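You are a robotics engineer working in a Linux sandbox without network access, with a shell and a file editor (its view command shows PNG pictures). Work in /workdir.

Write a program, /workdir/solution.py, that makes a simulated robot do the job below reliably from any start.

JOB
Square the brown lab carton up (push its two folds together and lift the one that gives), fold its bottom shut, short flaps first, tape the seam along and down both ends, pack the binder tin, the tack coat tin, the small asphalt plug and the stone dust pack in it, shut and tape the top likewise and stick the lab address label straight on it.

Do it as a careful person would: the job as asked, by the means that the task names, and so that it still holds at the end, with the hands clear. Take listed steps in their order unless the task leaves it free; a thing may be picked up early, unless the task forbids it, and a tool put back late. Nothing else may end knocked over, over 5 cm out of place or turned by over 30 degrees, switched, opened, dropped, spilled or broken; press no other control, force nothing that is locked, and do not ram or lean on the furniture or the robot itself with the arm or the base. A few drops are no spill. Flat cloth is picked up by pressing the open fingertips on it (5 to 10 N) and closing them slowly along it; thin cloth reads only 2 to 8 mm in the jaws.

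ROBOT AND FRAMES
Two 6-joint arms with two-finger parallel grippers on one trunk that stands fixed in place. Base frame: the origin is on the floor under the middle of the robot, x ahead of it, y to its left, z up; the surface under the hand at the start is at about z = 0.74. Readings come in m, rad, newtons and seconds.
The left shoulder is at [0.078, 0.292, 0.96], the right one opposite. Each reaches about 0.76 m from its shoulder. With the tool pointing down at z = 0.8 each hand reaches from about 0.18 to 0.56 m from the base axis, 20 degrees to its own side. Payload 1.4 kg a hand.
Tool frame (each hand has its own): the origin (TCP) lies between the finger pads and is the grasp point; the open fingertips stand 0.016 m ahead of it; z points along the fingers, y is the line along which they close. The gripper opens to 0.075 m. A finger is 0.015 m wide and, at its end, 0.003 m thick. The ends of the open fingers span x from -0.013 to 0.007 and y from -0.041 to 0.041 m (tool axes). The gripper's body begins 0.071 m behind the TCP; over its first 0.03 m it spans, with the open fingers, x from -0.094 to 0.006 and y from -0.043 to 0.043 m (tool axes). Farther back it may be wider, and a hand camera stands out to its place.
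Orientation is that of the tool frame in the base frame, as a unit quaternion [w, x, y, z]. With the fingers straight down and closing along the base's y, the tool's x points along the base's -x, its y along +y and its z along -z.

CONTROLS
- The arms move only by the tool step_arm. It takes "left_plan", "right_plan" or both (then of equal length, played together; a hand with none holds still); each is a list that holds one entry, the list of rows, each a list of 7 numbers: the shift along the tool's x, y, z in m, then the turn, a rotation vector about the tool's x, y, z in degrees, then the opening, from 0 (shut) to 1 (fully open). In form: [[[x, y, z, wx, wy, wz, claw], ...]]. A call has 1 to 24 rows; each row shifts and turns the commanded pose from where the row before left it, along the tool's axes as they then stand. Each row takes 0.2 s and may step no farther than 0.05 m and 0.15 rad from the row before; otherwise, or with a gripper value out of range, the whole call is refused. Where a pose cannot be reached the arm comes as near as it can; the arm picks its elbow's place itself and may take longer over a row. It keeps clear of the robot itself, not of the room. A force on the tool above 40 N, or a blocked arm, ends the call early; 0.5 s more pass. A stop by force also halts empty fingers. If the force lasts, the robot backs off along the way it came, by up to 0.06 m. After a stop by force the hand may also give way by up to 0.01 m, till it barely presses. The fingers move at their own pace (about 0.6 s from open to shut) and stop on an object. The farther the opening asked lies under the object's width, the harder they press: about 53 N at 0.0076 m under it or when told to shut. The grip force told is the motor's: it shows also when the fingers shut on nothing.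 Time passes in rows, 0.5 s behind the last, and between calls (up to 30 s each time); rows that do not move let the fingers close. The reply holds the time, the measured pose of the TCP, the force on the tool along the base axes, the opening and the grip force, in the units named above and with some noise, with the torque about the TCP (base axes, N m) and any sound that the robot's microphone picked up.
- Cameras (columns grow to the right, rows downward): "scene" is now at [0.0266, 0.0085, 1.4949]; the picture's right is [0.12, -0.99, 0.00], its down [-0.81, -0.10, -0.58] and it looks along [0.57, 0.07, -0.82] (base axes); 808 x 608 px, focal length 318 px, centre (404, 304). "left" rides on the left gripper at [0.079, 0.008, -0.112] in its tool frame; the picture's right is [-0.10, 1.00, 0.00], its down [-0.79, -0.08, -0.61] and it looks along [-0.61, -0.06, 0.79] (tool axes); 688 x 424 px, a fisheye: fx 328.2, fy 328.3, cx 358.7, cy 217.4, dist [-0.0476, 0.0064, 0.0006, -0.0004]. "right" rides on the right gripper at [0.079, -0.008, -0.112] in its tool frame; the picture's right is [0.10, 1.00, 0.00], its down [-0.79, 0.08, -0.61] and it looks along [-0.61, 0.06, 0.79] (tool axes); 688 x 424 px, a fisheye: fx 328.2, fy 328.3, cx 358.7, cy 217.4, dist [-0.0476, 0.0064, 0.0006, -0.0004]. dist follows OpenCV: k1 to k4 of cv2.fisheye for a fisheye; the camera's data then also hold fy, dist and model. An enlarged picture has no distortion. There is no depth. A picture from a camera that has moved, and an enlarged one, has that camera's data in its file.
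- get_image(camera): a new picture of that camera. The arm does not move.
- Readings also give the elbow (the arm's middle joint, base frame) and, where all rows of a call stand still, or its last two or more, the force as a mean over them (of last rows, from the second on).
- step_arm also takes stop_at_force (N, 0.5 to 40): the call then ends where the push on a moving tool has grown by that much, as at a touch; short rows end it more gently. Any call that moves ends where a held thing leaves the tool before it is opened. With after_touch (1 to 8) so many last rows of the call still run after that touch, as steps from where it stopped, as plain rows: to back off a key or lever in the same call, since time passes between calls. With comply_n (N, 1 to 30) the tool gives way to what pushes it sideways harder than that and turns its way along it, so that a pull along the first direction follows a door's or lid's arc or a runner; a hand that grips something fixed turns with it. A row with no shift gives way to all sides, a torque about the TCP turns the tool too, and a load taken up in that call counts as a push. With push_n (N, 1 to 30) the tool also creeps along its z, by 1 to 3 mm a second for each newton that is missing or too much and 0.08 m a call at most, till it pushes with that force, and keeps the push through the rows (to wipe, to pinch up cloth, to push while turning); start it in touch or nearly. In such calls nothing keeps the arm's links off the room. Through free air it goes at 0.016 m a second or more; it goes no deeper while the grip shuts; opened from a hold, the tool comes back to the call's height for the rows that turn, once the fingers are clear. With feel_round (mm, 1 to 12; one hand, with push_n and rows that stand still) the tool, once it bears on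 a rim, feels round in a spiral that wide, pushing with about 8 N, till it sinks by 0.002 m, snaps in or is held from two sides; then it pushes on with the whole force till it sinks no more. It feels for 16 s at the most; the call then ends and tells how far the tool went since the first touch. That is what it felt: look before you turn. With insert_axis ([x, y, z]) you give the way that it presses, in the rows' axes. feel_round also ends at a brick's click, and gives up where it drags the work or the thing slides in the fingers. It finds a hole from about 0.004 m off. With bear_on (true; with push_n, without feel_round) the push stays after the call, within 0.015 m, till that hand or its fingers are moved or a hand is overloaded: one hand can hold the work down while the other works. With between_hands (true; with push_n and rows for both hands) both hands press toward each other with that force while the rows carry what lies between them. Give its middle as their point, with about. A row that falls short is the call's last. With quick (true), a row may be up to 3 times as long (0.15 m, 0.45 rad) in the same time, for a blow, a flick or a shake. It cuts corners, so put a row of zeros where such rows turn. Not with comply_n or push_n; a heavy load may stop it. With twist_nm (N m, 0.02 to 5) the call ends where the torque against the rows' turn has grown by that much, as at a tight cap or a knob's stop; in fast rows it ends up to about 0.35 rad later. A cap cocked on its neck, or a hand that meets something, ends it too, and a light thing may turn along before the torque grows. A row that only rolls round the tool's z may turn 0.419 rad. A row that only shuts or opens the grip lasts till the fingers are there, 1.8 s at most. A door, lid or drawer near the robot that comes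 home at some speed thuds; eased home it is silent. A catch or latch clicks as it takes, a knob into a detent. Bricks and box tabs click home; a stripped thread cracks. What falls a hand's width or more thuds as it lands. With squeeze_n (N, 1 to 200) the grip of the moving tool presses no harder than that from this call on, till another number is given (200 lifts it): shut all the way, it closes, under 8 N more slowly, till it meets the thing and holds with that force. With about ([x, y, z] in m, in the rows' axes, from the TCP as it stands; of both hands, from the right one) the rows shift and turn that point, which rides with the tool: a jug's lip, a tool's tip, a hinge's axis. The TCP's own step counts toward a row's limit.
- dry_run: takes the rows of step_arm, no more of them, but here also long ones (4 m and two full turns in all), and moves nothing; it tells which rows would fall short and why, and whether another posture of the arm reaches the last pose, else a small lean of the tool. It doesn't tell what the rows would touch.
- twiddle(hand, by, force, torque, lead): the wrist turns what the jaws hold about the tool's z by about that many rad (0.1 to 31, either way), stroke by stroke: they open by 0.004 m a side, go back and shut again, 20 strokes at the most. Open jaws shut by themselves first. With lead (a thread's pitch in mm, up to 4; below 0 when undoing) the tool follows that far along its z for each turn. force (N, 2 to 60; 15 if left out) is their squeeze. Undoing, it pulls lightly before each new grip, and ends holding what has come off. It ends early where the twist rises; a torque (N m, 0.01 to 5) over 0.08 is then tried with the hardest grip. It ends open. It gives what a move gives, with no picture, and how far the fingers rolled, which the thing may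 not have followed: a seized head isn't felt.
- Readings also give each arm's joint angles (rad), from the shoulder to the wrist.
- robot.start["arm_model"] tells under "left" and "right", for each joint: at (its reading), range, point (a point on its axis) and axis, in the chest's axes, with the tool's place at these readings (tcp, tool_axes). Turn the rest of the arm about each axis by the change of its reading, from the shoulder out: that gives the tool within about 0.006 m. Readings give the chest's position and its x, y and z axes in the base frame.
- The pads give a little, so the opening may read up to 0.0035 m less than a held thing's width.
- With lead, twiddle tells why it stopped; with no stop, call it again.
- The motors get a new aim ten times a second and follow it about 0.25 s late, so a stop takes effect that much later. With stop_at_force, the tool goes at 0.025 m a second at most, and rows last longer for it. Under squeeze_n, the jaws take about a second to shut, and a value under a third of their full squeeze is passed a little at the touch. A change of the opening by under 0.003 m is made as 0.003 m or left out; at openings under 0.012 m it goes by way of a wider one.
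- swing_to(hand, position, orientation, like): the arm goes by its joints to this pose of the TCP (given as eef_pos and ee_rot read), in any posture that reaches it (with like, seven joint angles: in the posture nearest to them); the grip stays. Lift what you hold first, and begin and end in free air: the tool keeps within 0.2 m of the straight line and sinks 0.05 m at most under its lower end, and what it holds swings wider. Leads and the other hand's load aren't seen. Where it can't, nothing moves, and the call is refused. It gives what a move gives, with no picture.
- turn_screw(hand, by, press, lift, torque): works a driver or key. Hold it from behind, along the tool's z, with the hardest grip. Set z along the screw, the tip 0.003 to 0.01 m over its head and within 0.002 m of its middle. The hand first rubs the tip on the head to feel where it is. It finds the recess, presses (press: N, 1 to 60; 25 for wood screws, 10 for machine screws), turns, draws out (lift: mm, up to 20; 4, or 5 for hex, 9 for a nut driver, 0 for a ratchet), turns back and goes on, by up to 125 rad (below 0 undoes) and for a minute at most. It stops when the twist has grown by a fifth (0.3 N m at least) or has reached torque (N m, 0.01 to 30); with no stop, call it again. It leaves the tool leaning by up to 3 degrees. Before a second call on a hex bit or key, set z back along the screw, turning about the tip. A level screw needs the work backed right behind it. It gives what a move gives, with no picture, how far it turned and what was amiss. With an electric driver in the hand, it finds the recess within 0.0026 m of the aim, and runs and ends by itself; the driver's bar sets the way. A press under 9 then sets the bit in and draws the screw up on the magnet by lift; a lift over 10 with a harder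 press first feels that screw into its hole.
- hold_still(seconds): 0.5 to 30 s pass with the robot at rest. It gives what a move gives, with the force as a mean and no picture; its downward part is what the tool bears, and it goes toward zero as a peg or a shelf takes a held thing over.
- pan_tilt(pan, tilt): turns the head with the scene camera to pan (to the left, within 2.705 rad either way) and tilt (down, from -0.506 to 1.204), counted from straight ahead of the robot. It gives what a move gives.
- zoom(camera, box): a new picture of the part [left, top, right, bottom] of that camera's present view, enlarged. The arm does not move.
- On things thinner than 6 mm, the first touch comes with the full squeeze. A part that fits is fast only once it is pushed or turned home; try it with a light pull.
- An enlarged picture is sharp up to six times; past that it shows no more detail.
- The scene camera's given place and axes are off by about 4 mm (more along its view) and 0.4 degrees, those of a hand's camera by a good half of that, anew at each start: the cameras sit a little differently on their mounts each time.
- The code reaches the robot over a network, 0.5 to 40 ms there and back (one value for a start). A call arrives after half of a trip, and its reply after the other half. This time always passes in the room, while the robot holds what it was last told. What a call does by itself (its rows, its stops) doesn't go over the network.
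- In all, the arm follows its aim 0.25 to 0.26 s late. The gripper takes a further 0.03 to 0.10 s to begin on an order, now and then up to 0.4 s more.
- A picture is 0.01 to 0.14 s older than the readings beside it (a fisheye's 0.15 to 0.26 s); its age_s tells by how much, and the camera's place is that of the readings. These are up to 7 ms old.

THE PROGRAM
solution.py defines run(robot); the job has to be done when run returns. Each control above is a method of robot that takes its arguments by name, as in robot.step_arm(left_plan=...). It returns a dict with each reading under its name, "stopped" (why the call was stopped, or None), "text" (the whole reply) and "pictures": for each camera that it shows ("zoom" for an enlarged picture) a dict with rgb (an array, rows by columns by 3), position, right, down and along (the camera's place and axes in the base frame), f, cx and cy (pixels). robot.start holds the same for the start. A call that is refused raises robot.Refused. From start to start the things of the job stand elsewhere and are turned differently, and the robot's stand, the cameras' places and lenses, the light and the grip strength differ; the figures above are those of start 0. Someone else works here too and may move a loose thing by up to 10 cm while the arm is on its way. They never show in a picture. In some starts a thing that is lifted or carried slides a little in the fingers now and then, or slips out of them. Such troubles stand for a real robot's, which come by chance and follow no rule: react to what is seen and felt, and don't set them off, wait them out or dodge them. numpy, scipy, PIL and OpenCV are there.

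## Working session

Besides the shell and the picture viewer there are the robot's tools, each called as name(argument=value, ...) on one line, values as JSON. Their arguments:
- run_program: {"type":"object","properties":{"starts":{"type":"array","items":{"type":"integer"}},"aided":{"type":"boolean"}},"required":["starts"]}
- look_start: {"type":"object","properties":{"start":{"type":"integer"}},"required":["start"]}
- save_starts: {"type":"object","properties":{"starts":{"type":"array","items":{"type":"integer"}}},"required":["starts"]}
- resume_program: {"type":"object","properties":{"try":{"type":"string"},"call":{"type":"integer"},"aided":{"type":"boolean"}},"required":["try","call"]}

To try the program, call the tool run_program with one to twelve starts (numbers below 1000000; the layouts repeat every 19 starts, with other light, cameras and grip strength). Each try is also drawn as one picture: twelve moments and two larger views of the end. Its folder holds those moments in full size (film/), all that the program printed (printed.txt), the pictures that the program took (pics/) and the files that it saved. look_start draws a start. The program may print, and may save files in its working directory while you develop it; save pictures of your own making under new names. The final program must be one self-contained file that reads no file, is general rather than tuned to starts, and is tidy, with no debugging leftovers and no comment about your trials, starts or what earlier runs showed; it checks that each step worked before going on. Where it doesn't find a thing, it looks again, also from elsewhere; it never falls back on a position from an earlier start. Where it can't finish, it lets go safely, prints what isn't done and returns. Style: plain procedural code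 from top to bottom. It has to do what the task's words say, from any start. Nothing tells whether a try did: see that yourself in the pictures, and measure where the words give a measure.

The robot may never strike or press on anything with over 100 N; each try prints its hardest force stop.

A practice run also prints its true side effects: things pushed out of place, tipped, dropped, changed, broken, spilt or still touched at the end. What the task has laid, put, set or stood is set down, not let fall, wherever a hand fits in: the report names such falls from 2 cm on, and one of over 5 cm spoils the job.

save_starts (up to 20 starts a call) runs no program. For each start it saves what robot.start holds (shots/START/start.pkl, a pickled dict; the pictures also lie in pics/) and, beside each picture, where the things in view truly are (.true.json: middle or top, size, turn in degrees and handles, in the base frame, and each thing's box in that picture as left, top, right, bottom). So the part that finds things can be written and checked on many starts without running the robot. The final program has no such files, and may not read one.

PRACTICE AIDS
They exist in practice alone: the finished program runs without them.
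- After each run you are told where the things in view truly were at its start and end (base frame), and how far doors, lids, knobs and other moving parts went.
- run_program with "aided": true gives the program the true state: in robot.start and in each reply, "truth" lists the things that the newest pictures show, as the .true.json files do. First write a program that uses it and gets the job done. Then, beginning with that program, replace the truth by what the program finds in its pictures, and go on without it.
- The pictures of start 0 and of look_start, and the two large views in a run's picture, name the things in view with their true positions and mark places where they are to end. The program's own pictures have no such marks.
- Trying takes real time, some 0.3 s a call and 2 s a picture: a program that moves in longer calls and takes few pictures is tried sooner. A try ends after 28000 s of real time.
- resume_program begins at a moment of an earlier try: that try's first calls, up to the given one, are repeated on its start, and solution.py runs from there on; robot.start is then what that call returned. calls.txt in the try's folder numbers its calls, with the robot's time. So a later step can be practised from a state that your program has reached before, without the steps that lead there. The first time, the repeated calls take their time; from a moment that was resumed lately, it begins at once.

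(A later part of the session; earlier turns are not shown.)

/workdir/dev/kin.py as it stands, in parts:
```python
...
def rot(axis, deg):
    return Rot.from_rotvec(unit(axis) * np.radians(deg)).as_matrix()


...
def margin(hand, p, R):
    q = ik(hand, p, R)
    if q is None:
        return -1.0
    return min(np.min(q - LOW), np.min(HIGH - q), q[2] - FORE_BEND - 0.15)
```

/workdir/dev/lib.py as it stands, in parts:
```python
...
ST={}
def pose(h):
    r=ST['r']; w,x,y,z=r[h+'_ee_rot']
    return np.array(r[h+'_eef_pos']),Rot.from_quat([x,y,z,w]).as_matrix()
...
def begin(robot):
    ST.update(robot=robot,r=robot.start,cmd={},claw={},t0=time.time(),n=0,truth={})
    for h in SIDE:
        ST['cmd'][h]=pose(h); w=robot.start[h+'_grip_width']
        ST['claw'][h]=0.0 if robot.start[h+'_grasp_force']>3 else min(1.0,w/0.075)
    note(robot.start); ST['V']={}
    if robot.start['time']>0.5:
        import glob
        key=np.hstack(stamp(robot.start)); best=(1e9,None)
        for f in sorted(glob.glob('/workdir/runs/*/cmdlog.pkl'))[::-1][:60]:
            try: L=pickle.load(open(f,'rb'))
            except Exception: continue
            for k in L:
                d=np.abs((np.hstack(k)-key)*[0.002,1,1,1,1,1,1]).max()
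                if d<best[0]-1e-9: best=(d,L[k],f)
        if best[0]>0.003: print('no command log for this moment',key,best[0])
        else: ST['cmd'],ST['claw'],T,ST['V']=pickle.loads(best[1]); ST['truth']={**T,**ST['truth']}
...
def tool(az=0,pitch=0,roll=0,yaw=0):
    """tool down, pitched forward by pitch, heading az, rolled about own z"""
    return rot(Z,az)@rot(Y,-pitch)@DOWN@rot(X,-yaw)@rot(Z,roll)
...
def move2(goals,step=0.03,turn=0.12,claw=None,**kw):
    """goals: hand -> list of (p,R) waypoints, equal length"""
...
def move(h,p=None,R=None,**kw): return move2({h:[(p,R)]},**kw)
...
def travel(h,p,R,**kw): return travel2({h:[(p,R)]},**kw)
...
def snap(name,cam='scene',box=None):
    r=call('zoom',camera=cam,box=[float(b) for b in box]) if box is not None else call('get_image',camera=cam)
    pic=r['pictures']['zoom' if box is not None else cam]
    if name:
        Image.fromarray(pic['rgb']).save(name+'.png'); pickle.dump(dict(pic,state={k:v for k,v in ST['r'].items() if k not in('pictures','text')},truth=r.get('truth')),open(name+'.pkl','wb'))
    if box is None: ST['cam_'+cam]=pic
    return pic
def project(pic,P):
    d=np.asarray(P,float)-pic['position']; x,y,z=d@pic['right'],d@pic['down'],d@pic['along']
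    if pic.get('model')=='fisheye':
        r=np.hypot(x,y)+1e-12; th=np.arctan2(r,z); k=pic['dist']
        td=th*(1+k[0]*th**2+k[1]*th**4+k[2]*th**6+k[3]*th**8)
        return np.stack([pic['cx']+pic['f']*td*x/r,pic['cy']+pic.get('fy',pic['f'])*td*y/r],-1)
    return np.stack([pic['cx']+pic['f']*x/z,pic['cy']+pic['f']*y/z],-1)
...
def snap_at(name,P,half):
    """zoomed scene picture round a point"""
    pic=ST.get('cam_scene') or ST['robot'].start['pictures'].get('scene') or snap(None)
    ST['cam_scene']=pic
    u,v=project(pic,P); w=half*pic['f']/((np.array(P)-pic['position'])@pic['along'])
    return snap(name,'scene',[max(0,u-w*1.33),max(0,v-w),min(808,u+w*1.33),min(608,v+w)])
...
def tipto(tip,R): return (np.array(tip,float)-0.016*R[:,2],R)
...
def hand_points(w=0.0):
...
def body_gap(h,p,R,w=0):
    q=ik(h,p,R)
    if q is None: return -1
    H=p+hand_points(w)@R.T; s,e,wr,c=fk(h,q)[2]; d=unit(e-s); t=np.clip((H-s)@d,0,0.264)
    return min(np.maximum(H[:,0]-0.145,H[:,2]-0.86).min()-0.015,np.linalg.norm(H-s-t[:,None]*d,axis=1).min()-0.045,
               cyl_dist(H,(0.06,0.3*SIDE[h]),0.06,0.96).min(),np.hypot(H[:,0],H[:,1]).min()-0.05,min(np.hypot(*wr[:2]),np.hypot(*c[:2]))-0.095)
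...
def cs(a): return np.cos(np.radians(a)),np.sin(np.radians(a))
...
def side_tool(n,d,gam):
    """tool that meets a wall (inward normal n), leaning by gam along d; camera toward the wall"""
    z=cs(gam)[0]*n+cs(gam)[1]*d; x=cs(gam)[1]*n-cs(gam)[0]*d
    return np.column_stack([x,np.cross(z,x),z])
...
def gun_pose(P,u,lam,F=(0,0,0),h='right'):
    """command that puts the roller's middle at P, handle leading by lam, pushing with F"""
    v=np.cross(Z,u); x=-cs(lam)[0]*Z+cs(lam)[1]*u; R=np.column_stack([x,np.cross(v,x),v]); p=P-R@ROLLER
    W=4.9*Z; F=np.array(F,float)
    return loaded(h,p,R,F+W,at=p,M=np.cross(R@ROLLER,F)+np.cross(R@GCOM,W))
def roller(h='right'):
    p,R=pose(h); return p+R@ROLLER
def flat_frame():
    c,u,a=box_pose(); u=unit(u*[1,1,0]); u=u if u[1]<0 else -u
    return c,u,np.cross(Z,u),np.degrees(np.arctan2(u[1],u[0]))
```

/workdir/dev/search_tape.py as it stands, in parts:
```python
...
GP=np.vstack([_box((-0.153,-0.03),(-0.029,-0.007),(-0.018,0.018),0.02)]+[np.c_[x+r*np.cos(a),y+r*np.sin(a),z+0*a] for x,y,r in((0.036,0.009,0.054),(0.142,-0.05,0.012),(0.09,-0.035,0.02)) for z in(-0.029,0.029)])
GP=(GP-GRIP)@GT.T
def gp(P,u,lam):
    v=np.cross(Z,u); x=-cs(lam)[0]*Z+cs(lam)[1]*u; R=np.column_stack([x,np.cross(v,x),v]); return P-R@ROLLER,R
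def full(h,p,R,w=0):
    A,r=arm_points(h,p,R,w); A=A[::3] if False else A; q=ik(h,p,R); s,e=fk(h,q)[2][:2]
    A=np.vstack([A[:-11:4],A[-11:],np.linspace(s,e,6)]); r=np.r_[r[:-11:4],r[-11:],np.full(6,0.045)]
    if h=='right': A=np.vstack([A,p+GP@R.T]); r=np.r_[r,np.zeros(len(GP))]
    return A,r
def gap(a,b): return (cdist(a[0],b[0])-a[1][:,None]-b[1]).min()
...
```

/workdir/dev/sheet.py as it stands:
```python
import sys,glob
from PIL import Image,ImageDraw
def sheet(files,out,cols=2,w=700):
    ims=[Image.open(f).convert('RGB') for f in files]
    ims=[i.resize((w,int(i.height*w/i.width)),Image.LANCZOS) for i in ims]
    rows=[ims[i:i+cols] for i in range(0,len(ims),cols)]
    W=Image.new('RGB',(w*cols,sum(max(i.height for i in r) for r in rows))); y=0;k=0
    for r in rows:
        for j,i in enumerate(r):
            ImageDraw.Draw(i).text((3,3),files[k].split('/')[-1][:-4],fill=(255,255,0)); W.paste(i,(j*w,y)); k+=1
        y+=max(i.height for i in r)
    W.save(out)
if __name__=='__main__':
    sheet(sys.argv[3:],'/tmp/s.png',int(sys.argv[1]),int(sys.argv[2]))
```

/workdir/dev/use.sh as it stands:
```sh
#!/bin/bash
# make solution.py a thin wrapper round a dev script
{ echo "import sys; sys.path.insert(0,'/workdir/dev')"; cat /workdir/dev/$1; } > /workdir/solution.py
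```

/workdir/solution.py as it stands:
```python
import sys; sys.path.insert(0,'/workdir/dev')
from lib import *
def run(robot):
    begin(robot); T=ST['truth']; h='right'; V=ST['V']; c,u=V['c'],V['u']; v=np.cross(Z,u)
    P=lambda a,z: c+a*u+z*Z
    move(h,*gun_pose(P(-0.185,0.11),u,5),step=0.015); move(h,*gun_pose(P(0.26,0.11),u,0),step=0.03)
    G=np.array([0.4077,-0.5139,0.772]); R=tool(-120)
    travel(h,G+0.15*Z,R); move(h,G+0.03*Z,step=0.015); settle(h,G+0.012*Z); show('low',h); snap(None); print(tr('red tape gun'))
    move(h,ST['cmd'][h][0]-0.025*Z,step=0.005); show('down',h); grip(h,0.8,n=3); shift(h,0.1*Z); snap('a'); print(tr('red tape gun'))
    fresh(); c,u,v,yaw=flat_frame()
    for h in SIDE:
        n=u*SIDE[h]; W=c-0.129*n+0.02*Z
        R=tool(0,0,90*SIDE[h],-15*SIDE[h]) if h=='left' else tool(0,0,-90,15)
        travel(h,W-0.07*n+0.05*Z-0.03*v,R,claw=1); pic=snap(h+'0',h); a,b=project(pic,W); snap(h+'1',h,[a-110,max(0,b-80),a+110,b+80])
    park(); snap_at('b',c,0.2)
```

resume_program(try="056_start9", call=345, aided=true)

```text
start 9: the program ran to its end; ended at 549 s after 24 calls; force stops 0; side effects: none; picture: runs/058_start9/film.png
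truly, at the start (base frame, m): binder tin middle [0.692, 0.063, 0.758], turned -178.0 degrees; brown lab carton inside top [0.415, 0.135, 0.828], turned -90.0 degrees; tack coat tin middle [0.658, -0.103, 0.758], turned 163.0 degrees; small asphalt plug middle [0.718, -0.337, 0.759], turned -10.0 degrees; stone dust pack middle [0.635, 0.306, 0.757], turned -151.0 degrees; lab address label middle [0.455, 0.38, 0.815], turned -90.0 degrees; brown lab carton back bottom flap middle [0.366, -0.035, 0.752], turned to 0.0 degrees (shut 90.0, open 0.0); brown lab carton back wall middle [0.46, -0.035, 0.752], turned to 178.0 degrees (shut 90.0, open 0.0); brown lab carton left bottom flap middle [0.37, 0.175, 0.749], turned to 0.0 degrees (shut 90.0, open 0.0); brown lab carton front bottom flap middle [0.366, 0.135, 0.742], turned to 0.0 degrees (shut 90.0, open 0.0); brown lab carton left wall middle [0.46, 0.175, 0.749], turned to 2.0 degrees (shut 90.0, open 0.0); label feeder middle [0.481, 0.38, 0.777], turned -90.0 degrees; brown lab carton back top flap middle [0.554, -0.035, 0.752], turned to 0.0 degrees (shut 90.0, open 0.0); red tape gun middle [0.466, -0.271, 0.769], turned 10.0 degrees; brown lab carton left top flap middle [0.55, 0.175, 0.749], turned to 0.0 degrees (shut 90.0, open 0.0); brown lab carton front top flap middle [0.554, 0.135, 0.742], turned to 0.0 degrees (shut 90.0, open 0.0)
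truly, at the end (base frame, m): brown lab carton middle [0.318, -0.136, 0.876], turned -88.0 degrees; binder tin middle [0.692, 0.063, 0.758], turned -178.0 degrees; brown lab carton inside top [0.404, -0.134, 0.921], turned -88.0 degrees; tack coat tin middle [0.658, -0.103, 0.758], turned 163.0 degrees; small asphalt plug middle [0.718, -0.337, 0.759], turned -10.0 degrees; stone dust pack middle [0.635, 0.306, 0.757], turned -151.0 degrees; lab address label middle [0.455, 0.38, 0.815], turned -90.0 degrees; brown lab carton right wall middle [0.409, -0.263, 0.876], turned to 88.3 degrees (shut 90.0, open 0.0); brown lab carton right bottom flap middle [0.408, -0.221, 0.911], turned to 106.5 degrees (shut 90.0, open 0.0); red tape gun middle [0.426, -0.455, 0.769], turned 59.0 degrees; brown lab carton right top flap middle [0.408, -0.263, 0.787], turned to 0.0 degrees (shut 90.0, open 0.0); brown lab carton front bottom flap middle [0.361, -0.135, 0.927], turned to 90.5 degrees (shut 90.0, open 0.0); brown lab carton back bottom flap middle [0.448, -0.137, 0.927], turned to 90.7 degrees (shut 90.0, open 0.0); label feeder middle [0.481, 0.38, 0.777], turned -90.0 degrees; brown lab carton front top flap middle [0.317, -0.136, 0.783], turned to -0.2 degrees (shut 90.0, open 0.0); brown lab carton back wall middle [0.491, -0.136, 0.876], turned to 91.7 degrees (shut 90.0, open 0.0)
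truly, parts that move: brown lab carton back bottom flap turns from 90 (shut) to 0 (open) degrees: 0 at the start, 0 to 90.8 on the way, 90.7 at the end; brown lab carton back wall turns from 90 (shut) to 0 (open) degrees: 178 at the start, 91.7 to 178 on the way, 91.7 at the end; brown lab carton left bottom flap turns from 90 (shut) to 0 (open) degrees: 0 at the start, 0 to 102.6 on the way, 102.5 at the end; brown lab carton front bottom flap turns from 90 (shut) to 0 (open) degrees: 0 at the start, 0 to 90.6 on the way, 90.5 at the end; brown lab carton left wall turns from 90 (shut) to 0 (open) degrees: 2 at the start, 2 to 88.3 on the way, 88.3 at the end; brown lab carton back top flap turns from 90 (shut) to 0 (open) degrees: 0 at the start, -1.3 to 1.3 on the way, 1.3 at the end; brown lab carton left top flap turns from 90 (shut) to 0 (open) degrees: 0 at the start, 0 to 0 on the way, -0 at the end; brown lab carton front top flap turns from 90 (shut) to 0 (open) degrees: 0 at the start, -2.9 to 2.3 on the way, -0.2 at the end
[9] low t=531.1 rt=17 | r p=[ 0.407  -0.5121  0.782 ] e=[ -5.1  -1.9 -13.8] er=[-1.1  1.9 -0.3] F=[1.8, -1.9, -3.7] w=0.0217 
{'centre': [0.417, -0.457, 0.778], 'yaw': 59.0, 'tilt': 5}
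[11] down t=532.7 rt=19 | r p=[ 0.4151 -0.51    0.7718] e=[3.  0.2 1. ] er=[-0.  -0.7 -0.1] F=[0.2, -0.6, 2.6] w=0.0217 
{'centre': [0.426, -0.455, 0.769], 'yaw': 59.0, 'tilt': 0}
```

```bash
cd /workdir/runs/058_start9; python3 ../../dev/sheet.py 3 620 left0.png left1.png a.png right0.png right1.png b.png
```

```text
(no output)
```

View /tmp/s.png

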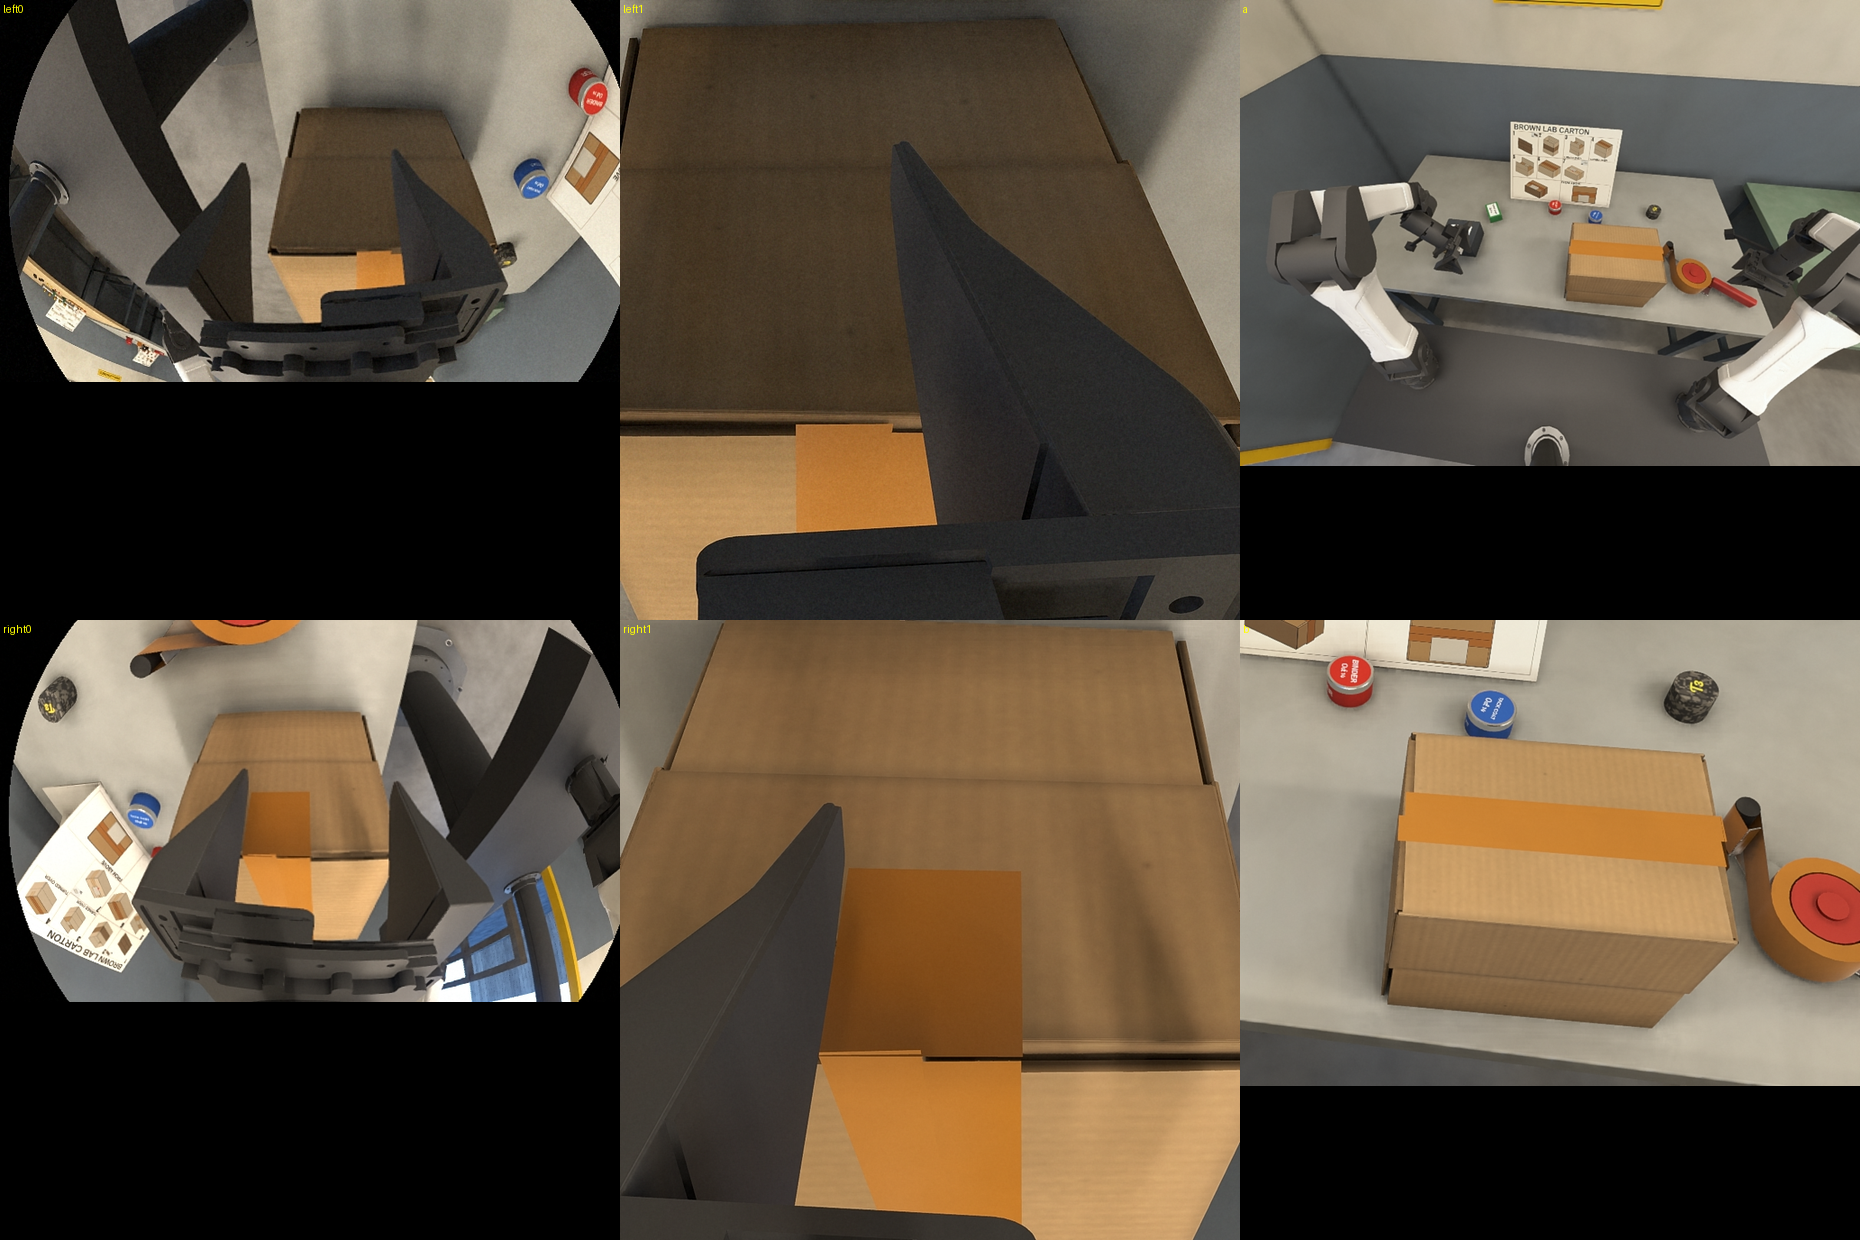

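```bash
cd /workdir
cat > dev/e31.py <<'E'
from lib import *
def run(robot):
    begin(robot); T=ST['truth']; h='right'; V=ST['V']; c,u=V['c'],V['u']; v=np.cross(Z,u)
    def rep(tag,pic=None):
        r=ST['r']
        if pic: snap_at(pic,c-0.13*u+0.03*Z,0.07)
        d=roller()-c; p,R=pose(h); pc,Rc=ST['cmd'][h]
        print(ST['n'],tag,r['time'],'roller',np.array([d@u,d@v,d@Z]).round(3),'lam',round(np.degrees(np.arcsin(R[:,0]@u))),'box',(flat_frame()[0]-c).round(3),round(flat_frame()[3],1),r['stopped'] or '',*[l for l in r['text'].split('\n') if 'heard' in l])
        if r['stopped']: raise SystemExit
    P=lambda a,z: c+a*u+z*Z-0.004*v
    for k,(a,z) in enumerate(((-0.135,0.055),(-0.128,0.05),(-0.122,0.04),(-0.118,0.025),(-0.114,0.01),(-0.11,-0.005),(-0.106,-0.02))):
        move(h,*gun_pose(P(a,z),u,52,-0.5*Z),step=0.003); rep('down','d%d'%k)
    for lam in(45,38,31,24,17,10):
        move(h,*gun_pose(P(-0.106,-0.02),u,lam,-0.5*Z),step=0.005,turn=0.03); rep('tilt','t%d'%lam)
        if 'snap' in ST['r']['text']: break
    move(h,*gun_pose(P(-0.17,0.0),u,20),step=0.01); move(h,*gun_pose(P(-0.17,0.12),u,5),step=0.015); move(h,*gun_pose(P(0.1,0.12),u,0),step=0.03)
    pic=snap(None,'left'); a,b=project(pic,P(-0.11,0.02)); snap('z','left',[a-60,b-45,a+60,b+45]); snap_at('y',c,0.16)
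E
dev/use.sh e31.py; python3 dev/mock.py dev/e31.py 056_start9 500.1 2>&1 | grep -E "MOCK|Error|Trace|!!"; grep -E "^32[5-9]|^33[0-2]" runs/056_start9/calls.txt
```

```text
   MOCK call 5 right gun -0.001 [0.3895 0.1247 1.0866]
   MOCK call 7 right gun -0.01 [0.3899 0.1198 1.0688]
   MOCK call 9 right gun -0.01 [0.3899 0.1193 1.0662]
   MOCK call 11 right gun -0.01 [0.3902 0.1158 1.0509]
   MOCK call 13 right gun -0.01 [0.3906 0.1123 1.0356]
   MOCK call 15 right gun -0.01 [0.3909 0.1055 1.0259]
   MOCK call 17 right gun -0.001 [0.3916 0.0862 1.0409]
325 492.8 s zoom
326 498.3 s step_arm
327 498.4 s zoom
328 498.6 s get_image
329 500.1 s step_arm
330 501.2 s step_arm
331 502.2 s step_arm
332 502.2 s get_image
```

resume_program(try="056_start9", call=328, aided=true)

```text
start 9: the program crashed; ended at 498 s after 0 calls; force stops 0; side effects: lc gun is still touched; picture: runs/059_start9/film.png
truly, at the start (base frame, m): binder tin middle [0.692, 0.063, 0.758], turned -178.0 degrees; brown lab carton inside top [0.415, 0.135, 0.828], turned -90.0 degrees; tack coat tin middle [0.658, -0.103, 0.758], turned 163.0 degrees; small asphalt plug middle [0.718, -0.337, 0.759], turned -10.0 degrees; stone dust pack middle [0.635, 0.306, 0.757], turned -151.0 degrees; lab address label middle [0.455, 0.38, 0.815], turned -90.0 degrees; brown lab carton back bottom flap middle [0.366, -0.035, 0.752], turned to 0.0 degrees (shut 90.0, open 0.0); brown lab carton back wall middle [0.46, -0.035, 0.752], turned to 178.0 degrees (shut 90.0, open 0.0); brown lab carton left bottom flap middle [0.37, 0.175, 0.749], turned to 0.0 degrees (shut 90.0, open 0.0); brown lab carton front bottom flap middle [0.366, 0.135, 0.742], turned to 0.0 degrees (shut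 90.0, open 0.0); brown lab carton left wall middle [0.46, 0.175, 0.749], turned to 2.0 degrees (shut 90.0, open 0.0); label feeder middle [0.481, 0.38, 0.777], turned -90.0 degrees; brown lab carton back top flap middle [0.554, -0.035, 0.752], turned to 0.0 degrees (shut 90.0, open 0.0); red tape gun middle [0.466, -0.271, 0.769], turned 10.0 degrees; brown lab carton left top flap middle [0.55, 0.175, 0.749], turned to 0.0 degrees (shut 90.0, open 0.0); brown lab carton front top flap middle [0.554, 0.135, 0.742], turned to 0.0 degrees (shut 90.0, open 0.0)
truly, at the end (base frame, m): brown lab carton middle [0.379, 0.157, 0.876], turned -99.0 degrees; brown lab carton inside top [0.465, 0.143, 0.921], turned -99.0 degrees; tack coat tin middle [0.658, -0.103, 0.758], turned 163.0 degrees; small asphalt plug middle [0.718, -0.337, 0.759], turned -10.0 degrees; stone dust pack middle [0.635, 0.306, 0.757], turned -151.0 degrees; lab address label middle [0.455, 0.38, 0.815], turned -90.0 degrees; red tape gun middle [0.404, 0.067, 1.048], turned -85.0 degrees; brown lab carton front bottom flap middle [0.422, 0.15, 0.929], turned to 87.6 degrees (shut 90.0, open 0.0); brown lab carton left wall middle [0.484, 0.265, 0.876], turned to 87.7 degrees (shut 90.0, open 0.0); brown lab carton left bottom flap middle [0.476, 0.224, 0.914], turned to 102.5 degrees (shut 90.0, open 0.0); brown lab carton left top flap middle [0.484, 0.265, 0.787], turned to -0.0 degrees (shut 90.0, open 0.0); brown lab carton right bottom flap middle [0.453, 0.055, 0.912], turned to 104.5 degrees (shut 90.0, open 0.0); brown lab carton back bottom flap middle [0.507, 0.13, 0.927], turned to 90.5 degrees (shut 90.0, open 0.0); brown lab carton front top flap middle [0.378, 0.157, 0.783], turned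 to -0.8 degrees (shut 90.0, open 0.0); label feeder middle [0.481, 0.38, 0.777], turned -90.0 degrees; brown lab carton right wall middle [0.445, 0.014, 0.876], turned to 87.7 degrees (shut 90.0, open 0.0)
truly, parts that move: brown lab carton back bottom flap turns from 90 (shut) to 0 (open) degrees: 0 at the start, 0 to 90.7 on the way, 90.5 at the end; brown lab carton back wall turns from 90 (shut) to 0 (open) degrees: 178 at the start, 92 to 178 on the way, 92.3 at the end; brown lab carton left bottom flap turns from 90 (shut) to 0 (open) degrees: 0 at the start, 0 to 102.6 on the way, 102.5 at the end; brown lab carton front bottom flap turns from 90 (shut) to 0 (open) degrees: 0 at the start, 0 to 90.6 on the way, 87.6 at the end; brown lab carton left wall turns from 90 (shut) to 0 (open) degrees: 2 at the start, 2 to 88 on the way, 87.7 at the end; brown lab carton back top flap turns from 90 (shut) to 0 (open) degrees: 0 at the start, -1.3 to 0 on the way, -0.2 at the end; brown lab carton left top flap turns from 90 (shut) to 0 (open) degrees: 0 at the start, 0 to 0 on the way, -0 at the end; brown lab carton front top flap turns from 90 (shut) to 0 (open) degrees: 0 at the start, -1.5 to 2.3 on the way, -0.8 at the end
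no command log for this moment [498.4      0.3459   0.3012   0.8768   0.3923   0.1143   1.08  ] 0.01849999999999996
Traceback (most recent call last):
  File "solution.py", line 4, in run
    begin(robot); T=ST['truth']; h='right'; V=ST['V']; c,u=V['c'],V['u']; v=np.cross(Z,u)
                                                           ~^^^^^
KeyError: 'c'
```

```bash
cd /workdir/runs; paste <(sed -n '294,328p' 056_start9/calls.txt) <(sed -n '294,328p' 059_start9/calls.txt) | awk '{printf "%s:%s/%s ",$1,$2,$6}'; cd 059_start9/film; ls; python3 ../../../dev/sheet.py 3 620 $(ls | awk 'NR%2==1' | tail -3)
```

```text
294:429.0/429.0 295:434.3/434.3 296:435.1/435.1 297:436.6/436.6 298:437.4/437.4 299:438.9/438.9 300:441.4/441.4 301:441.5/441.5 302:446.9/446.9 303:447.8/447.8 304:449.4/449.4 305:451.5/451.5 306:453.0/453.0 307:454.4/454.4 308:455.5/455.5 309:455.6/455.6 310:461.0/461.0 311:462.2/462.2 312:464.3/464.3 313:464.4/464.4 314:468.9/468.9 315:473.3/473.3 316:473.3/473.3 317:477.4/477.5 318:477.5/477.6 319:480.8/480.7 320:482.5/482.3 321:482.5/482.3 322:485.5/485.3 323:490.8/490.6 324:492.8/492.6 325:492.8/492.6 326:498.3/498.1 327:498.4/498.2 328:498.6/498.4 00_390s.png
01_390s.png
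02_411s.png
03_411s.png
04_434s.png
05_434s.png
06_461s.png
07_461s.png
08_491s.png
09_491s.png
10_498s.png
11_498s.png
```

View /tmp/s.png

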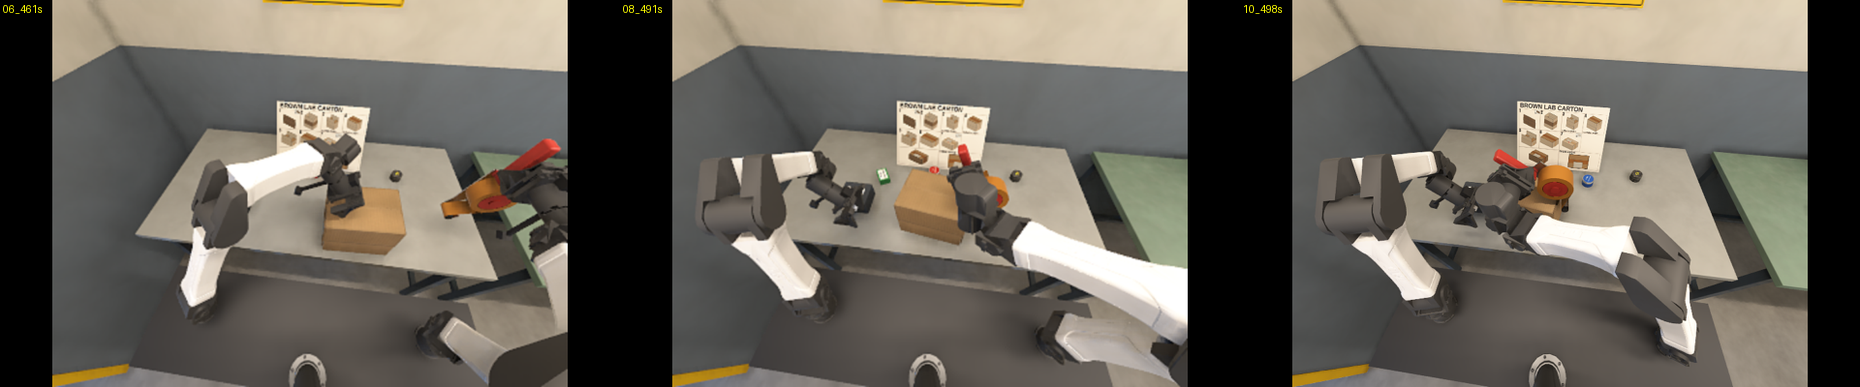

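```bash
cd /workdir; sed -i 's/if best\[0\]>0.003: print/if best[0]>0.008: print/' dev/lib.py; cat > dev/e31.py <<'E'
from lib import *
def run(robot):
    begin(robot); T=ST['truth']; h='right'; V=ST['V']; c,u=V['c'],V['u']; v=np.cross(Z,u)
    def rep(tag,pic=None):
        r=ST['r']
        if pic: snap_at(pic,c-0.13*u+0.03*Z,0.07)
        d=roller()-c; p,R=pose(h); pc,Rc=ST['cmd'][h]
        print(ST['n'],tag,r['time'],'roller',np.array([d@u,d@v,d@Z]).round(3),'lam',round(np.degrees(np.arcsin(R[:,0]@u))),'box',(flat_frame()[0]-c).round(3),round(flat_frame()[3],1),r['stopped'] or '',*[l for l in r['text'].split('\n') if 'heard' in l])
        if r['stopped']: raise SystemExit
    P=lambda a,z: c+a*u+z*Z-0.004*v
    move(h,*gun_pose(P(0.141,-0.005),u,-5,-4*u),step=0.006); rep('4N')
    move2({h:[gun_pose(P(0.141,0.035),u,-5,-4*u+0.5*Z),gun_pose(P(0.137,0.07),u,-5,-1.5*u+0.5*Z)]},step=0.004); rep('up')
    move(h,*gun_pose(P(0.118,0.075),u,-5),step=0.005); rep('over')
    move(h,*gun_pose(P(0.118,0.067),u,-5,-8*Z),step=0.005); rep('corner')
    move(h,*gun_pose(P(0.02,0.067),u,-5,-9*Z-1*u),step=0.006); rep('top')
    R=side_tool(u,-Z,55)@rot(Z,180); Q=c+0.055*Z-0.06*u; move('left',*tipto(Q+0.01*Z,R),step=0.01); move('left',*tipto(Q+0.05*Z-0.05*u,R),step=0.015)
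    travel('left',[0.36,0.29,0.87],tool(0,0,90,-45))
    move(h,*gun_pose(P(-0.05,0.067),u,25,-9*Z-1*u),step=0.006,turn=0.04); rep('top')
    move(h,*gun_pose(P(-0.105,0.067),u,50,-7*Z-1*u),step=0.006,turn=0.04); rep('top','f')
    move(h,*gun_pose(P(-0.118,0.067),u,52,-4*Z),step=0.004); rep('edge')
    for k,(a,z) in enumerate(((-0.128,0.055),(-0.128,0.045),(-0.124,0.035),(-0.119,0.022),(-0.114,0.008),(-0.11,-0.005),(-0.106,-0.02))):
        move(h,*gun_pose(P(a,z),u,52,-0.5*Z),step=0.003); rep('down','d%d'%k)
    for lam in(45,38,31,24,17,10):
        move(h,*gun_pose(P(-0.106,-0.02),u,lam,-0.5*Z),step=0.005,turn=0.03); rep('tilt','t%d'%lam)
        if 'snap' in ST['r']['text']: break
    move(h,*gun_pose(P(-0.17,0.0),u,20),step=0.01); move(h,*gun_pose(P(-0.17,0.12),u,5),step=0.015); move(h,*gun_pose(P(0.1,0.12),u,0),step=0.03)
    pic=snap(None,'left'); a,b=project(pic,P(-0.11,0.02)); snap('z','left',[a-60,b-45,a+60,b+45]); snap_at('y',c,0.16)
E
dev/use.sh e31.py; python3 dev/mock.py dev/e31.py 056_start9 462.2 2>&1 | grep -E "MOCK|Error|Trace|!!" | grep -v gun
```

```text
(no output)
```

resume_program(try="056_start9", call=311, aided=true)

```text
start 9: the program ran to its end; ended at 532 s after 46 calls; force stops 0; side effects: lc gun is still touched; picture: runs/060_start9/film.png
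truly, at the start (base frame, m): binder tin middle [0.692, 0.063, 0.758], turned -178.0 degrees; brown lab carton inside top [0.415, 0.135, 0.828], turned -90.0 degrees; tack coat tin middle [0.658, -0.103, 0.758], turned 163.0 degrees; small asphalt plug middle [0.718, -0.337, 0.759], turned -10.0 degrees; stone dust pack middle [0.635, 0.306, 0.757], turned -151.0 degrees; lab address label middle [0.455, 0.38, 0.815], turned -90.0 degrees; brown lab carton back bottom flap middle [0.366, -0.035, 0.752], turned to 0.0 degrees (shut 90.0, open 0.0); brown lab carton back wall middle [0.46, -0.035, 0.752], turned to 178.0 degrees (shut 90.0, open 0.0); brown lab carton left bottom flap middle [0.37, 0.175, 0.749], turned to 0.0 degrees (shut 90.0, open 0.0); brown lab carton front bottom flap middle [0.366, 0.135, 0.742], turned to 0.0 degrees (shut 90.0, open 0.0); brown lab carton left wall middle [0.46, 0.175, 0.749], turned to 2.0 degrees (shut 90.0, open 0.0); label feeder middle [0.481, 0.38, 0.777], turned -90.0 degrees; brown lab carton back top flap middle [0.554, -0.035, 0.752], turned to 0.0 degrees (shut 90.0, open 0.0); red tape gun middle [0.466, -0.271, 0.769], turned 10.0 degrees; brown lab carton left top flap middle [0.55, 0.175, 0.749], turned to 0.0 degrees (shut 90.0, open 0.0); brown lab carton front top flap middle [0.554, 0.135, 0.742], turned to 0.0 degrees (shut 90.0, open 0.0)
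truly, at the end (base frame, m): brown lab carton middle [0.318, -0.215, 0.876], turned -87.0 degrees; binder tin middle [0.692, 0.063, 0.758], turned -178.0 degrees; brown lab carton inside top [0.405, -0.211, 0.921], turned -87.0 degrees; tack coat tin middle [0.658, -0.103, 0.758], turned 163.0 degrees; small asphalt plug middle [0.718, -0.337, 0.759], turned -10.0 degrees; stone dust pack middle [0.635, 0.306, 0.757], turned -151.0 degrees; lab address label middle [0.455, 0.38, 0.815], turned -90.0 degrees; red tape gun middle [0.409, -0.284, 1.138], turned 153.0 degrees; label feeder middle [0.481, 0.38, 0.777], turned -90.0 degrees; brown lab carton back bottom flap middle [0.449, -0.214, 0.927], turned to 90.6 degrees (shut 90.0, open 0.0); brown lab carton front bottom flap middle [0.362, -0.213, 0.927], turned to 90.5 degrees (shut 90.0, open 0.0); brown lab carton right bottom flap middle [0.411, -0.298, 0.912], turned to 104.8 degrees (shut 90.0, open 0.0); brown lab carton left bottom flap middle [0.4, -0.129, 0.914], turned to 101.9 degrees (shut 90.0, open 0.0); brown lab carton back wall middle [0.492, -0.211, 0.876], turned to 91.7 degrees (shut 90.0, open 0.0); brown lab carton left wall middle [0.399, -0.087, 0.876], turned to 88.3 degrees (shut 90.0, open 0.0); brown lab carton left top flap middle [0.399, -0.087, 0.787], turned to -0.0 degrees (shut 90.0, open 0.0)
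truly, parts that move: brown lab carton back bottom flap turns from 90 (shut) to 0 (open) degrees: 0 at the start, 0 to 90.9 on the way, 90.6 at the end; brown lab carton back wall turns from 90 (shut) to 0 (open) degrees: 178 at the start, 91.7 to 178 on the way, 91.7 at the end; brown lab carton left bottom flap turns from 90 (shut) to 0 (open) degrees: 0 at the start, 0 to 102.6 on the way, 101.9 at the end; brown lab carton front bottom flap turns from 90 (shut) to 0 (open) degrees: 0 at the start, 0 to 90.6 on the way, 90.5 at the end; brown lab carton left wall turns from 90 (shut) to 0 (open) degrees: 2 at the start, 2 to 88.3 on the way, 88.3 at the end; brown lab carton back top flap turns from 90 (shut) to 0 (open) degrees: 0 at the start, -1.3 to 1.3 on the way, 1.3 at the end; brown lab carton left top flap turns from 90 (shut) to 0 (open) degrees: 0 at the start, 0 to 0 on the way, -0 at the end; brown lab carton front top flap turns from 90 (shut) to 0 (open) degrees: 0 at the start, -3.2 to 2.3 on the way, -0.4 at the end
1 4N 464.3 roller [0.144 0.005 0.003] lam -5 box [ 0.    -0.003  0.   ] -88.2 
2 up 469.5 roller [0.123 0.002 0.078] lam -7 box [ 0.    -0.003  0.   ] -88.2  heard: rip, rip
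3 over 470.6 roller [0.117 0.002 0.079] lam -6 box [ 0.    -0.003  0.   ] -88.2 
4 corner 474.8 roller [ 0.119 -0.003  0.066] lam -5 box [ 0.002 -0.003  0.   ] -89.1  heard: rip
5 top 478.7 roller [ 0.018 -0.002  0.067] lam -6 box [ 0.002 -0.003  0.   ] -89.1  heard: rip, rip
10 top 493.4 roller [-0.058 -0.004  0.063] lam 23 box [ 0.    -0.003  0.   ] -88.2  heard: rip
13 top 498.6 roller [-0.117 -0.     0.062] lam 46 box [ 0.    -0.003  0.   ] -88.2  heard: rip, rip, rip
14 edge 500.1 roller [-0.122 -0.002  0.063] lam 50 box [ 0.    -0.003  0.   ] -88.2 
16 down 501.5 roller [-0.132 -0.     0.058] lam 50 box [ 0.    -0.003  0.   ] -88.2 
18 down 503.1 roller [-0.135  0.     0.054] lam 50 box [ 0.    -0.003  0.   ] -88.2 
20 down 504.8 roller [-0.13  -0.001  0.04 ] lam 50 box [-0.001 -0.007  0.   ] -87.7 
22 down 506.6 roller [-0.126 -0.002  0.028] lam 50 box [-0.001 -0.008  0.   ] -87.6 
24 down 508.6 roller [-0.121 -0.001  0.013] lam 50 box [-0.002 -0.011  0.   ] -87.3 
26 down 510.5 roller [-0.118 -0.001  0.001] lam 50 box [-0.002 -0.013  0.   ] -87.3 
28 down 512.5 roller [-0.115 -0.001 -0.015] lam 50 box [-0.002 -0.015  0.   ] -87.2 
30 tilt 514.3 roller [-0.114 -0.001 -0.021] lam 44 box [-0.002 -0.015  0.   ] -87.2 
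32 tilt 516.1 roller [-0.115 -0.001 -0.019] lam 37 box [-0.002 -0.017  0.   ] -87.2 
34 tilt 518.1 roller [-0.118 -0.001 -0.018] lam 29 box [-0.001 -0.022  0.   ] -87.3 
36 tilt 519.9 roller [-0.118  0.    -0.016] lam 22 box [-0.001 -0.027  0.   ] -87.2 
38 tilt 521.7 roller [-0.118  0.001 -0.015] lam 15 box [-0.001 -0.034  0.   ] -87.0 
40 tilt 523.6 roller [-0.121  0.001 -0.012] lam 8 box [-0.001 -0.042  0.   ] -86.7  heard: snap
```

```bash
cd /workdir/runs/060_start9; python3 ../../dev/sheet.py 4 470 d0.png d2.png d4.png d6.png t38.png t24.png t10.png z.png
```

```text
(no output)
```

View /tmp/s.png

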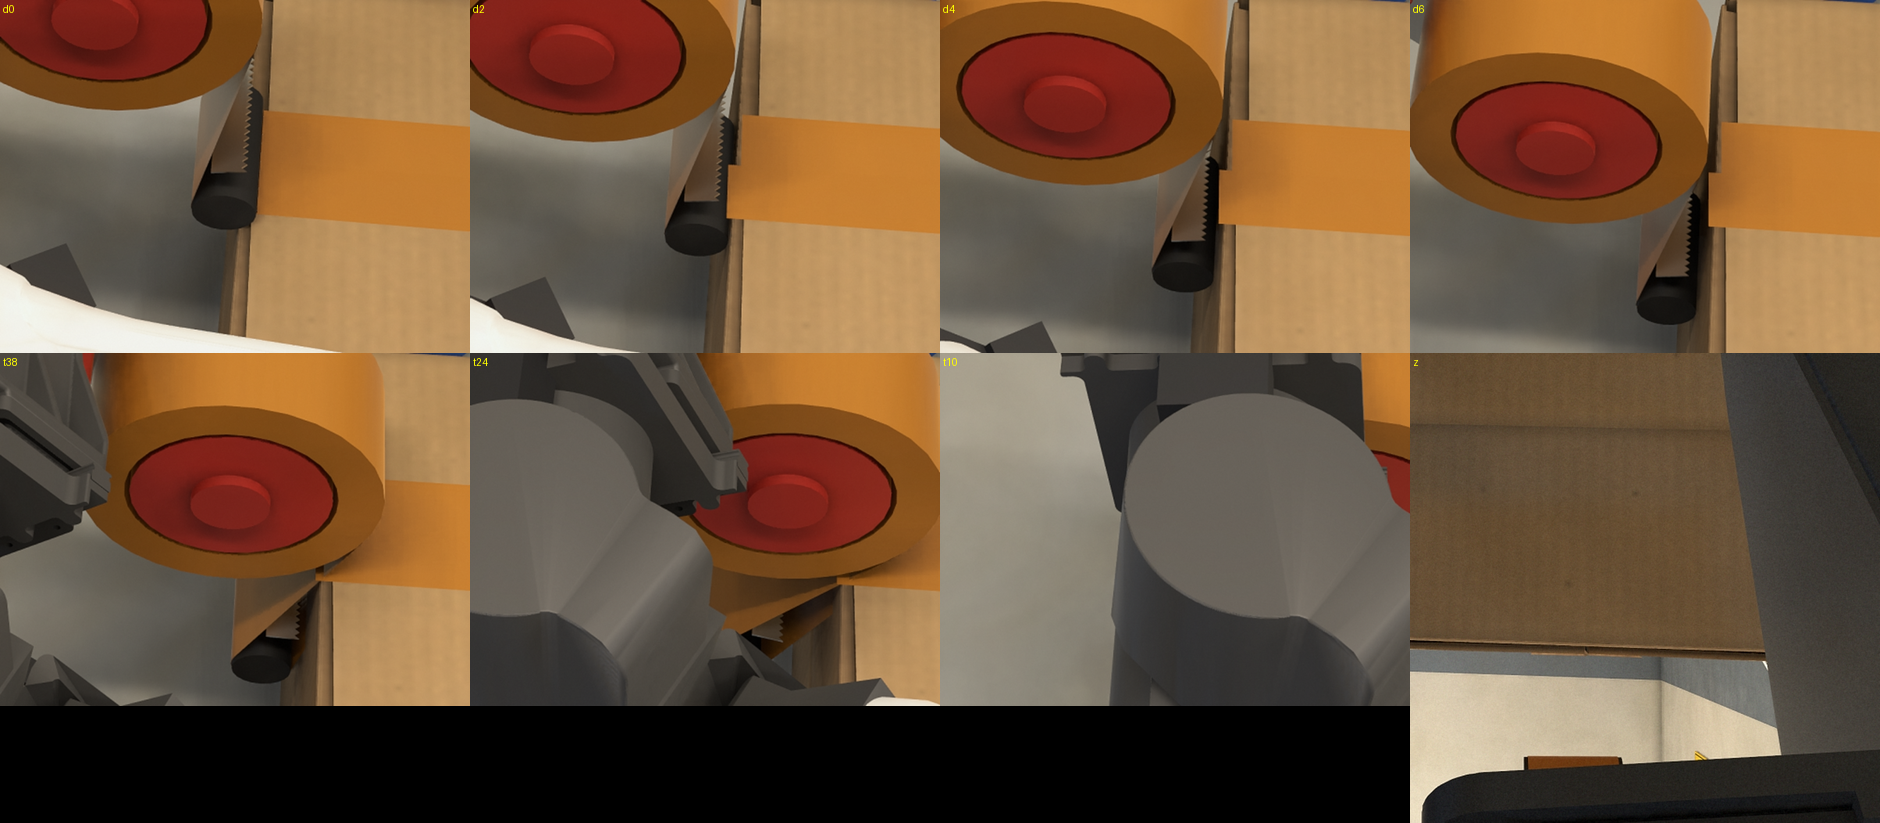

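```bash
cd /workdir
cat > dev/search_far.py <<'E'
from search_tape import *
from scipy.optimize import differential_evolution as de
def score(x,cx,top,out=False):
    cy,th,lam,a,b,pitch,yaw,roll=x; u=np.array([*cs(th-90),0]); v=np.cross(Z,u); C=np.array([cx,cy,top])
    P=lambda a,z:C+a*u+z*Z
    W=[gp(P(-0.141,0),u,lam),gp(P(-0.141,-0.055),u,lam)]; W0=[gp(P(0.17,-0.055),u,-5),gp(P(0.03,0.012),u,0),gp(P(-0.141,-0.055),u,25)]
    m=min(margin('right',*w) for w in W+W0)
    Q=C+a*u+b*v; az=np.degrees(np.arctan2(Q[1]-0.3,Q[0]-0.06)); l=tipto(Q,tool(az,pitch,roll,yaw)); ml=margin('left',*l)
    if min(m,ml)<0: return 1-min(m,ml)
    bg=min(body_gap('right',*w,0.02) for w in W+W0)
    G=np.vstack([w[0]+GP@w[1].T for w in W]); bg=min(bg,np.maximum(G[:,0]-0.145,G[:,2]-0.86).min(),np.hypot(G[:,0],G[:,1]).min()-0.06)
    L=full('left',*l); g=min(gap(L,full('right',*w,0.02)) for w in W)
    H=l[0]+hand_points()@l[1].T; far=np.linalg.norm(H-Q,axis=1)>0.06; low=(H[far,2]-top).min()
    if out: return np.round([m,ml,bg,g,low],3)
    return -min(m*0.4,ml*0.4,bg+0.03,g,low+0.03)
if __name__=='__main__':
  for top in(0.931,0.85):
    for cx in(0.32,0.36,0.42):
      for thr in((-15,10),(10,70)):
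        r=de(score,[(-0.32,0.1),thr,(48,100),(-0.11,0.11),(-0.07,0.07),(-20,50),(-50,50),(-110,110)],args=(cx,top),popsize=8,maxiter=45,seed=1,polish=False,tol=0)
        print(top,cx,round(-r.fun,3),'cy,th,lam,a,b,pitch,yaw,roll',r.x.round(2),'m,ml,body,gap,low',score(r.x,cx,top,True),flush=True)
E
cd dev; time python3 search_far.py
```

```text
0.931 0.32 0.045 cy,th,lam,a,b,pitch,yaw,roll [ -0.23  -9.72  89.69  -0.02   0.04  42.91   4.69 -39.7 ] m,ml,body,gap,low [0.113 0.771 0.017 0.045 0.023]
0.931 0.32 0.001 cy,th,lam,a,b,pitch,yaw,roll [-0.05 54.44 90.76 -0.05  0.03 21.47 36.38  3.11] m,ml,body,gap,low [ 0.07   0.541 -0.029  0.007  0.022]
0.931 0.36 0.069 cy,th,lam,a,b,pitch,yaw,roll [ -0.18  -7.    98.95  -0.01  -0.02  18.78 -15.61  97.73] m,ml,body,gap,low [0.172 0.339 0.039 0.069 0.04 ]
0.931 0.36 0.051 cy,th,lam,a,b,pitch,yaw,roll [ -0.23  10.88  81.34  -0.05  -0.07  36.08   8.83 -42.2 ] m,ml,body,gap,low [0.298 0.92  0.021 0.053 0.03 ]
0.931 0.42 0.075 cy,th,lam,a,b,pitch,yaw,roll [-0.13 -1.32 97.98 -0.02 -0.05 23.36 -1.29 15.46] m,ml,body,gap,low [0.196 0.495 0.065 0.075 0.045]
0.931 0.42 0.055 cy,th,lam,a,b,pitch,yaw,roll [ -0.2   16.11  80.11  -0.06  -0.07  36.83  13.97 -47.53] m,ml,body,gap,low [0.36  0.957 0.025 0.055 0.028]
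0.85 0.32 0.036 cy,th,lam,a,b,pitch,yaw,roll [ -0.24   3.25  61.36  -0.04  -0.04  25.65   6.69 -56.16] m,ml,body,gap,low [0.171 0.849 0.006 0.036 0.039]
0.85 0.32 -0.0 cy,th,lam,a,b,pitch,yaw,roll [ 0.01 63.16 66.61  0.01  0.06  7.01 10.2  83.17] m,ml,body,gap,low [ 0.035  0.705 -0.03   0.064  0.03 ]
0.85 0.36 0.05 cy,th,lam,a,b,pitch,yaw,roll [ -0.25  -4.15  94.39  -0.01   0.04  42.74  -1.7  -52.27] m,ml,body,gap,low [0.171 0.581 0.022 0.05  0.02 ]
0.85 0.36 0.041 cy,th,lam,a,b,pitch,yaw,roll [ -0.21  12.6   58.73  -0.02  -0.03  33.67  14.44 -45.19] m,ml,body,gap,low [0.225 0.878 0.012 0.041 0.032]
0.85 0.42 0.077 cy,th,lam,a,b,pitch,yaw,roll [ -0.15   0.58  98.54  -0.03  -0.03  13.87   9.9  -63.98] m,ml,body,gap,low [0.201 0.413 0.053 0.077 0.048]
0.85 0.42 0.051 cy,th,lam,a,b,pitch,yaw,roll [ -0.12  24.59  56.57  -0.01  -0.06  38.4   15.4  -39.1 ] m,ml,body,gap,low [0.327 1.236 0.021 0.051 0.025]
real	3m7.635s
user	2m58.764s
sys	0m8.934s
```

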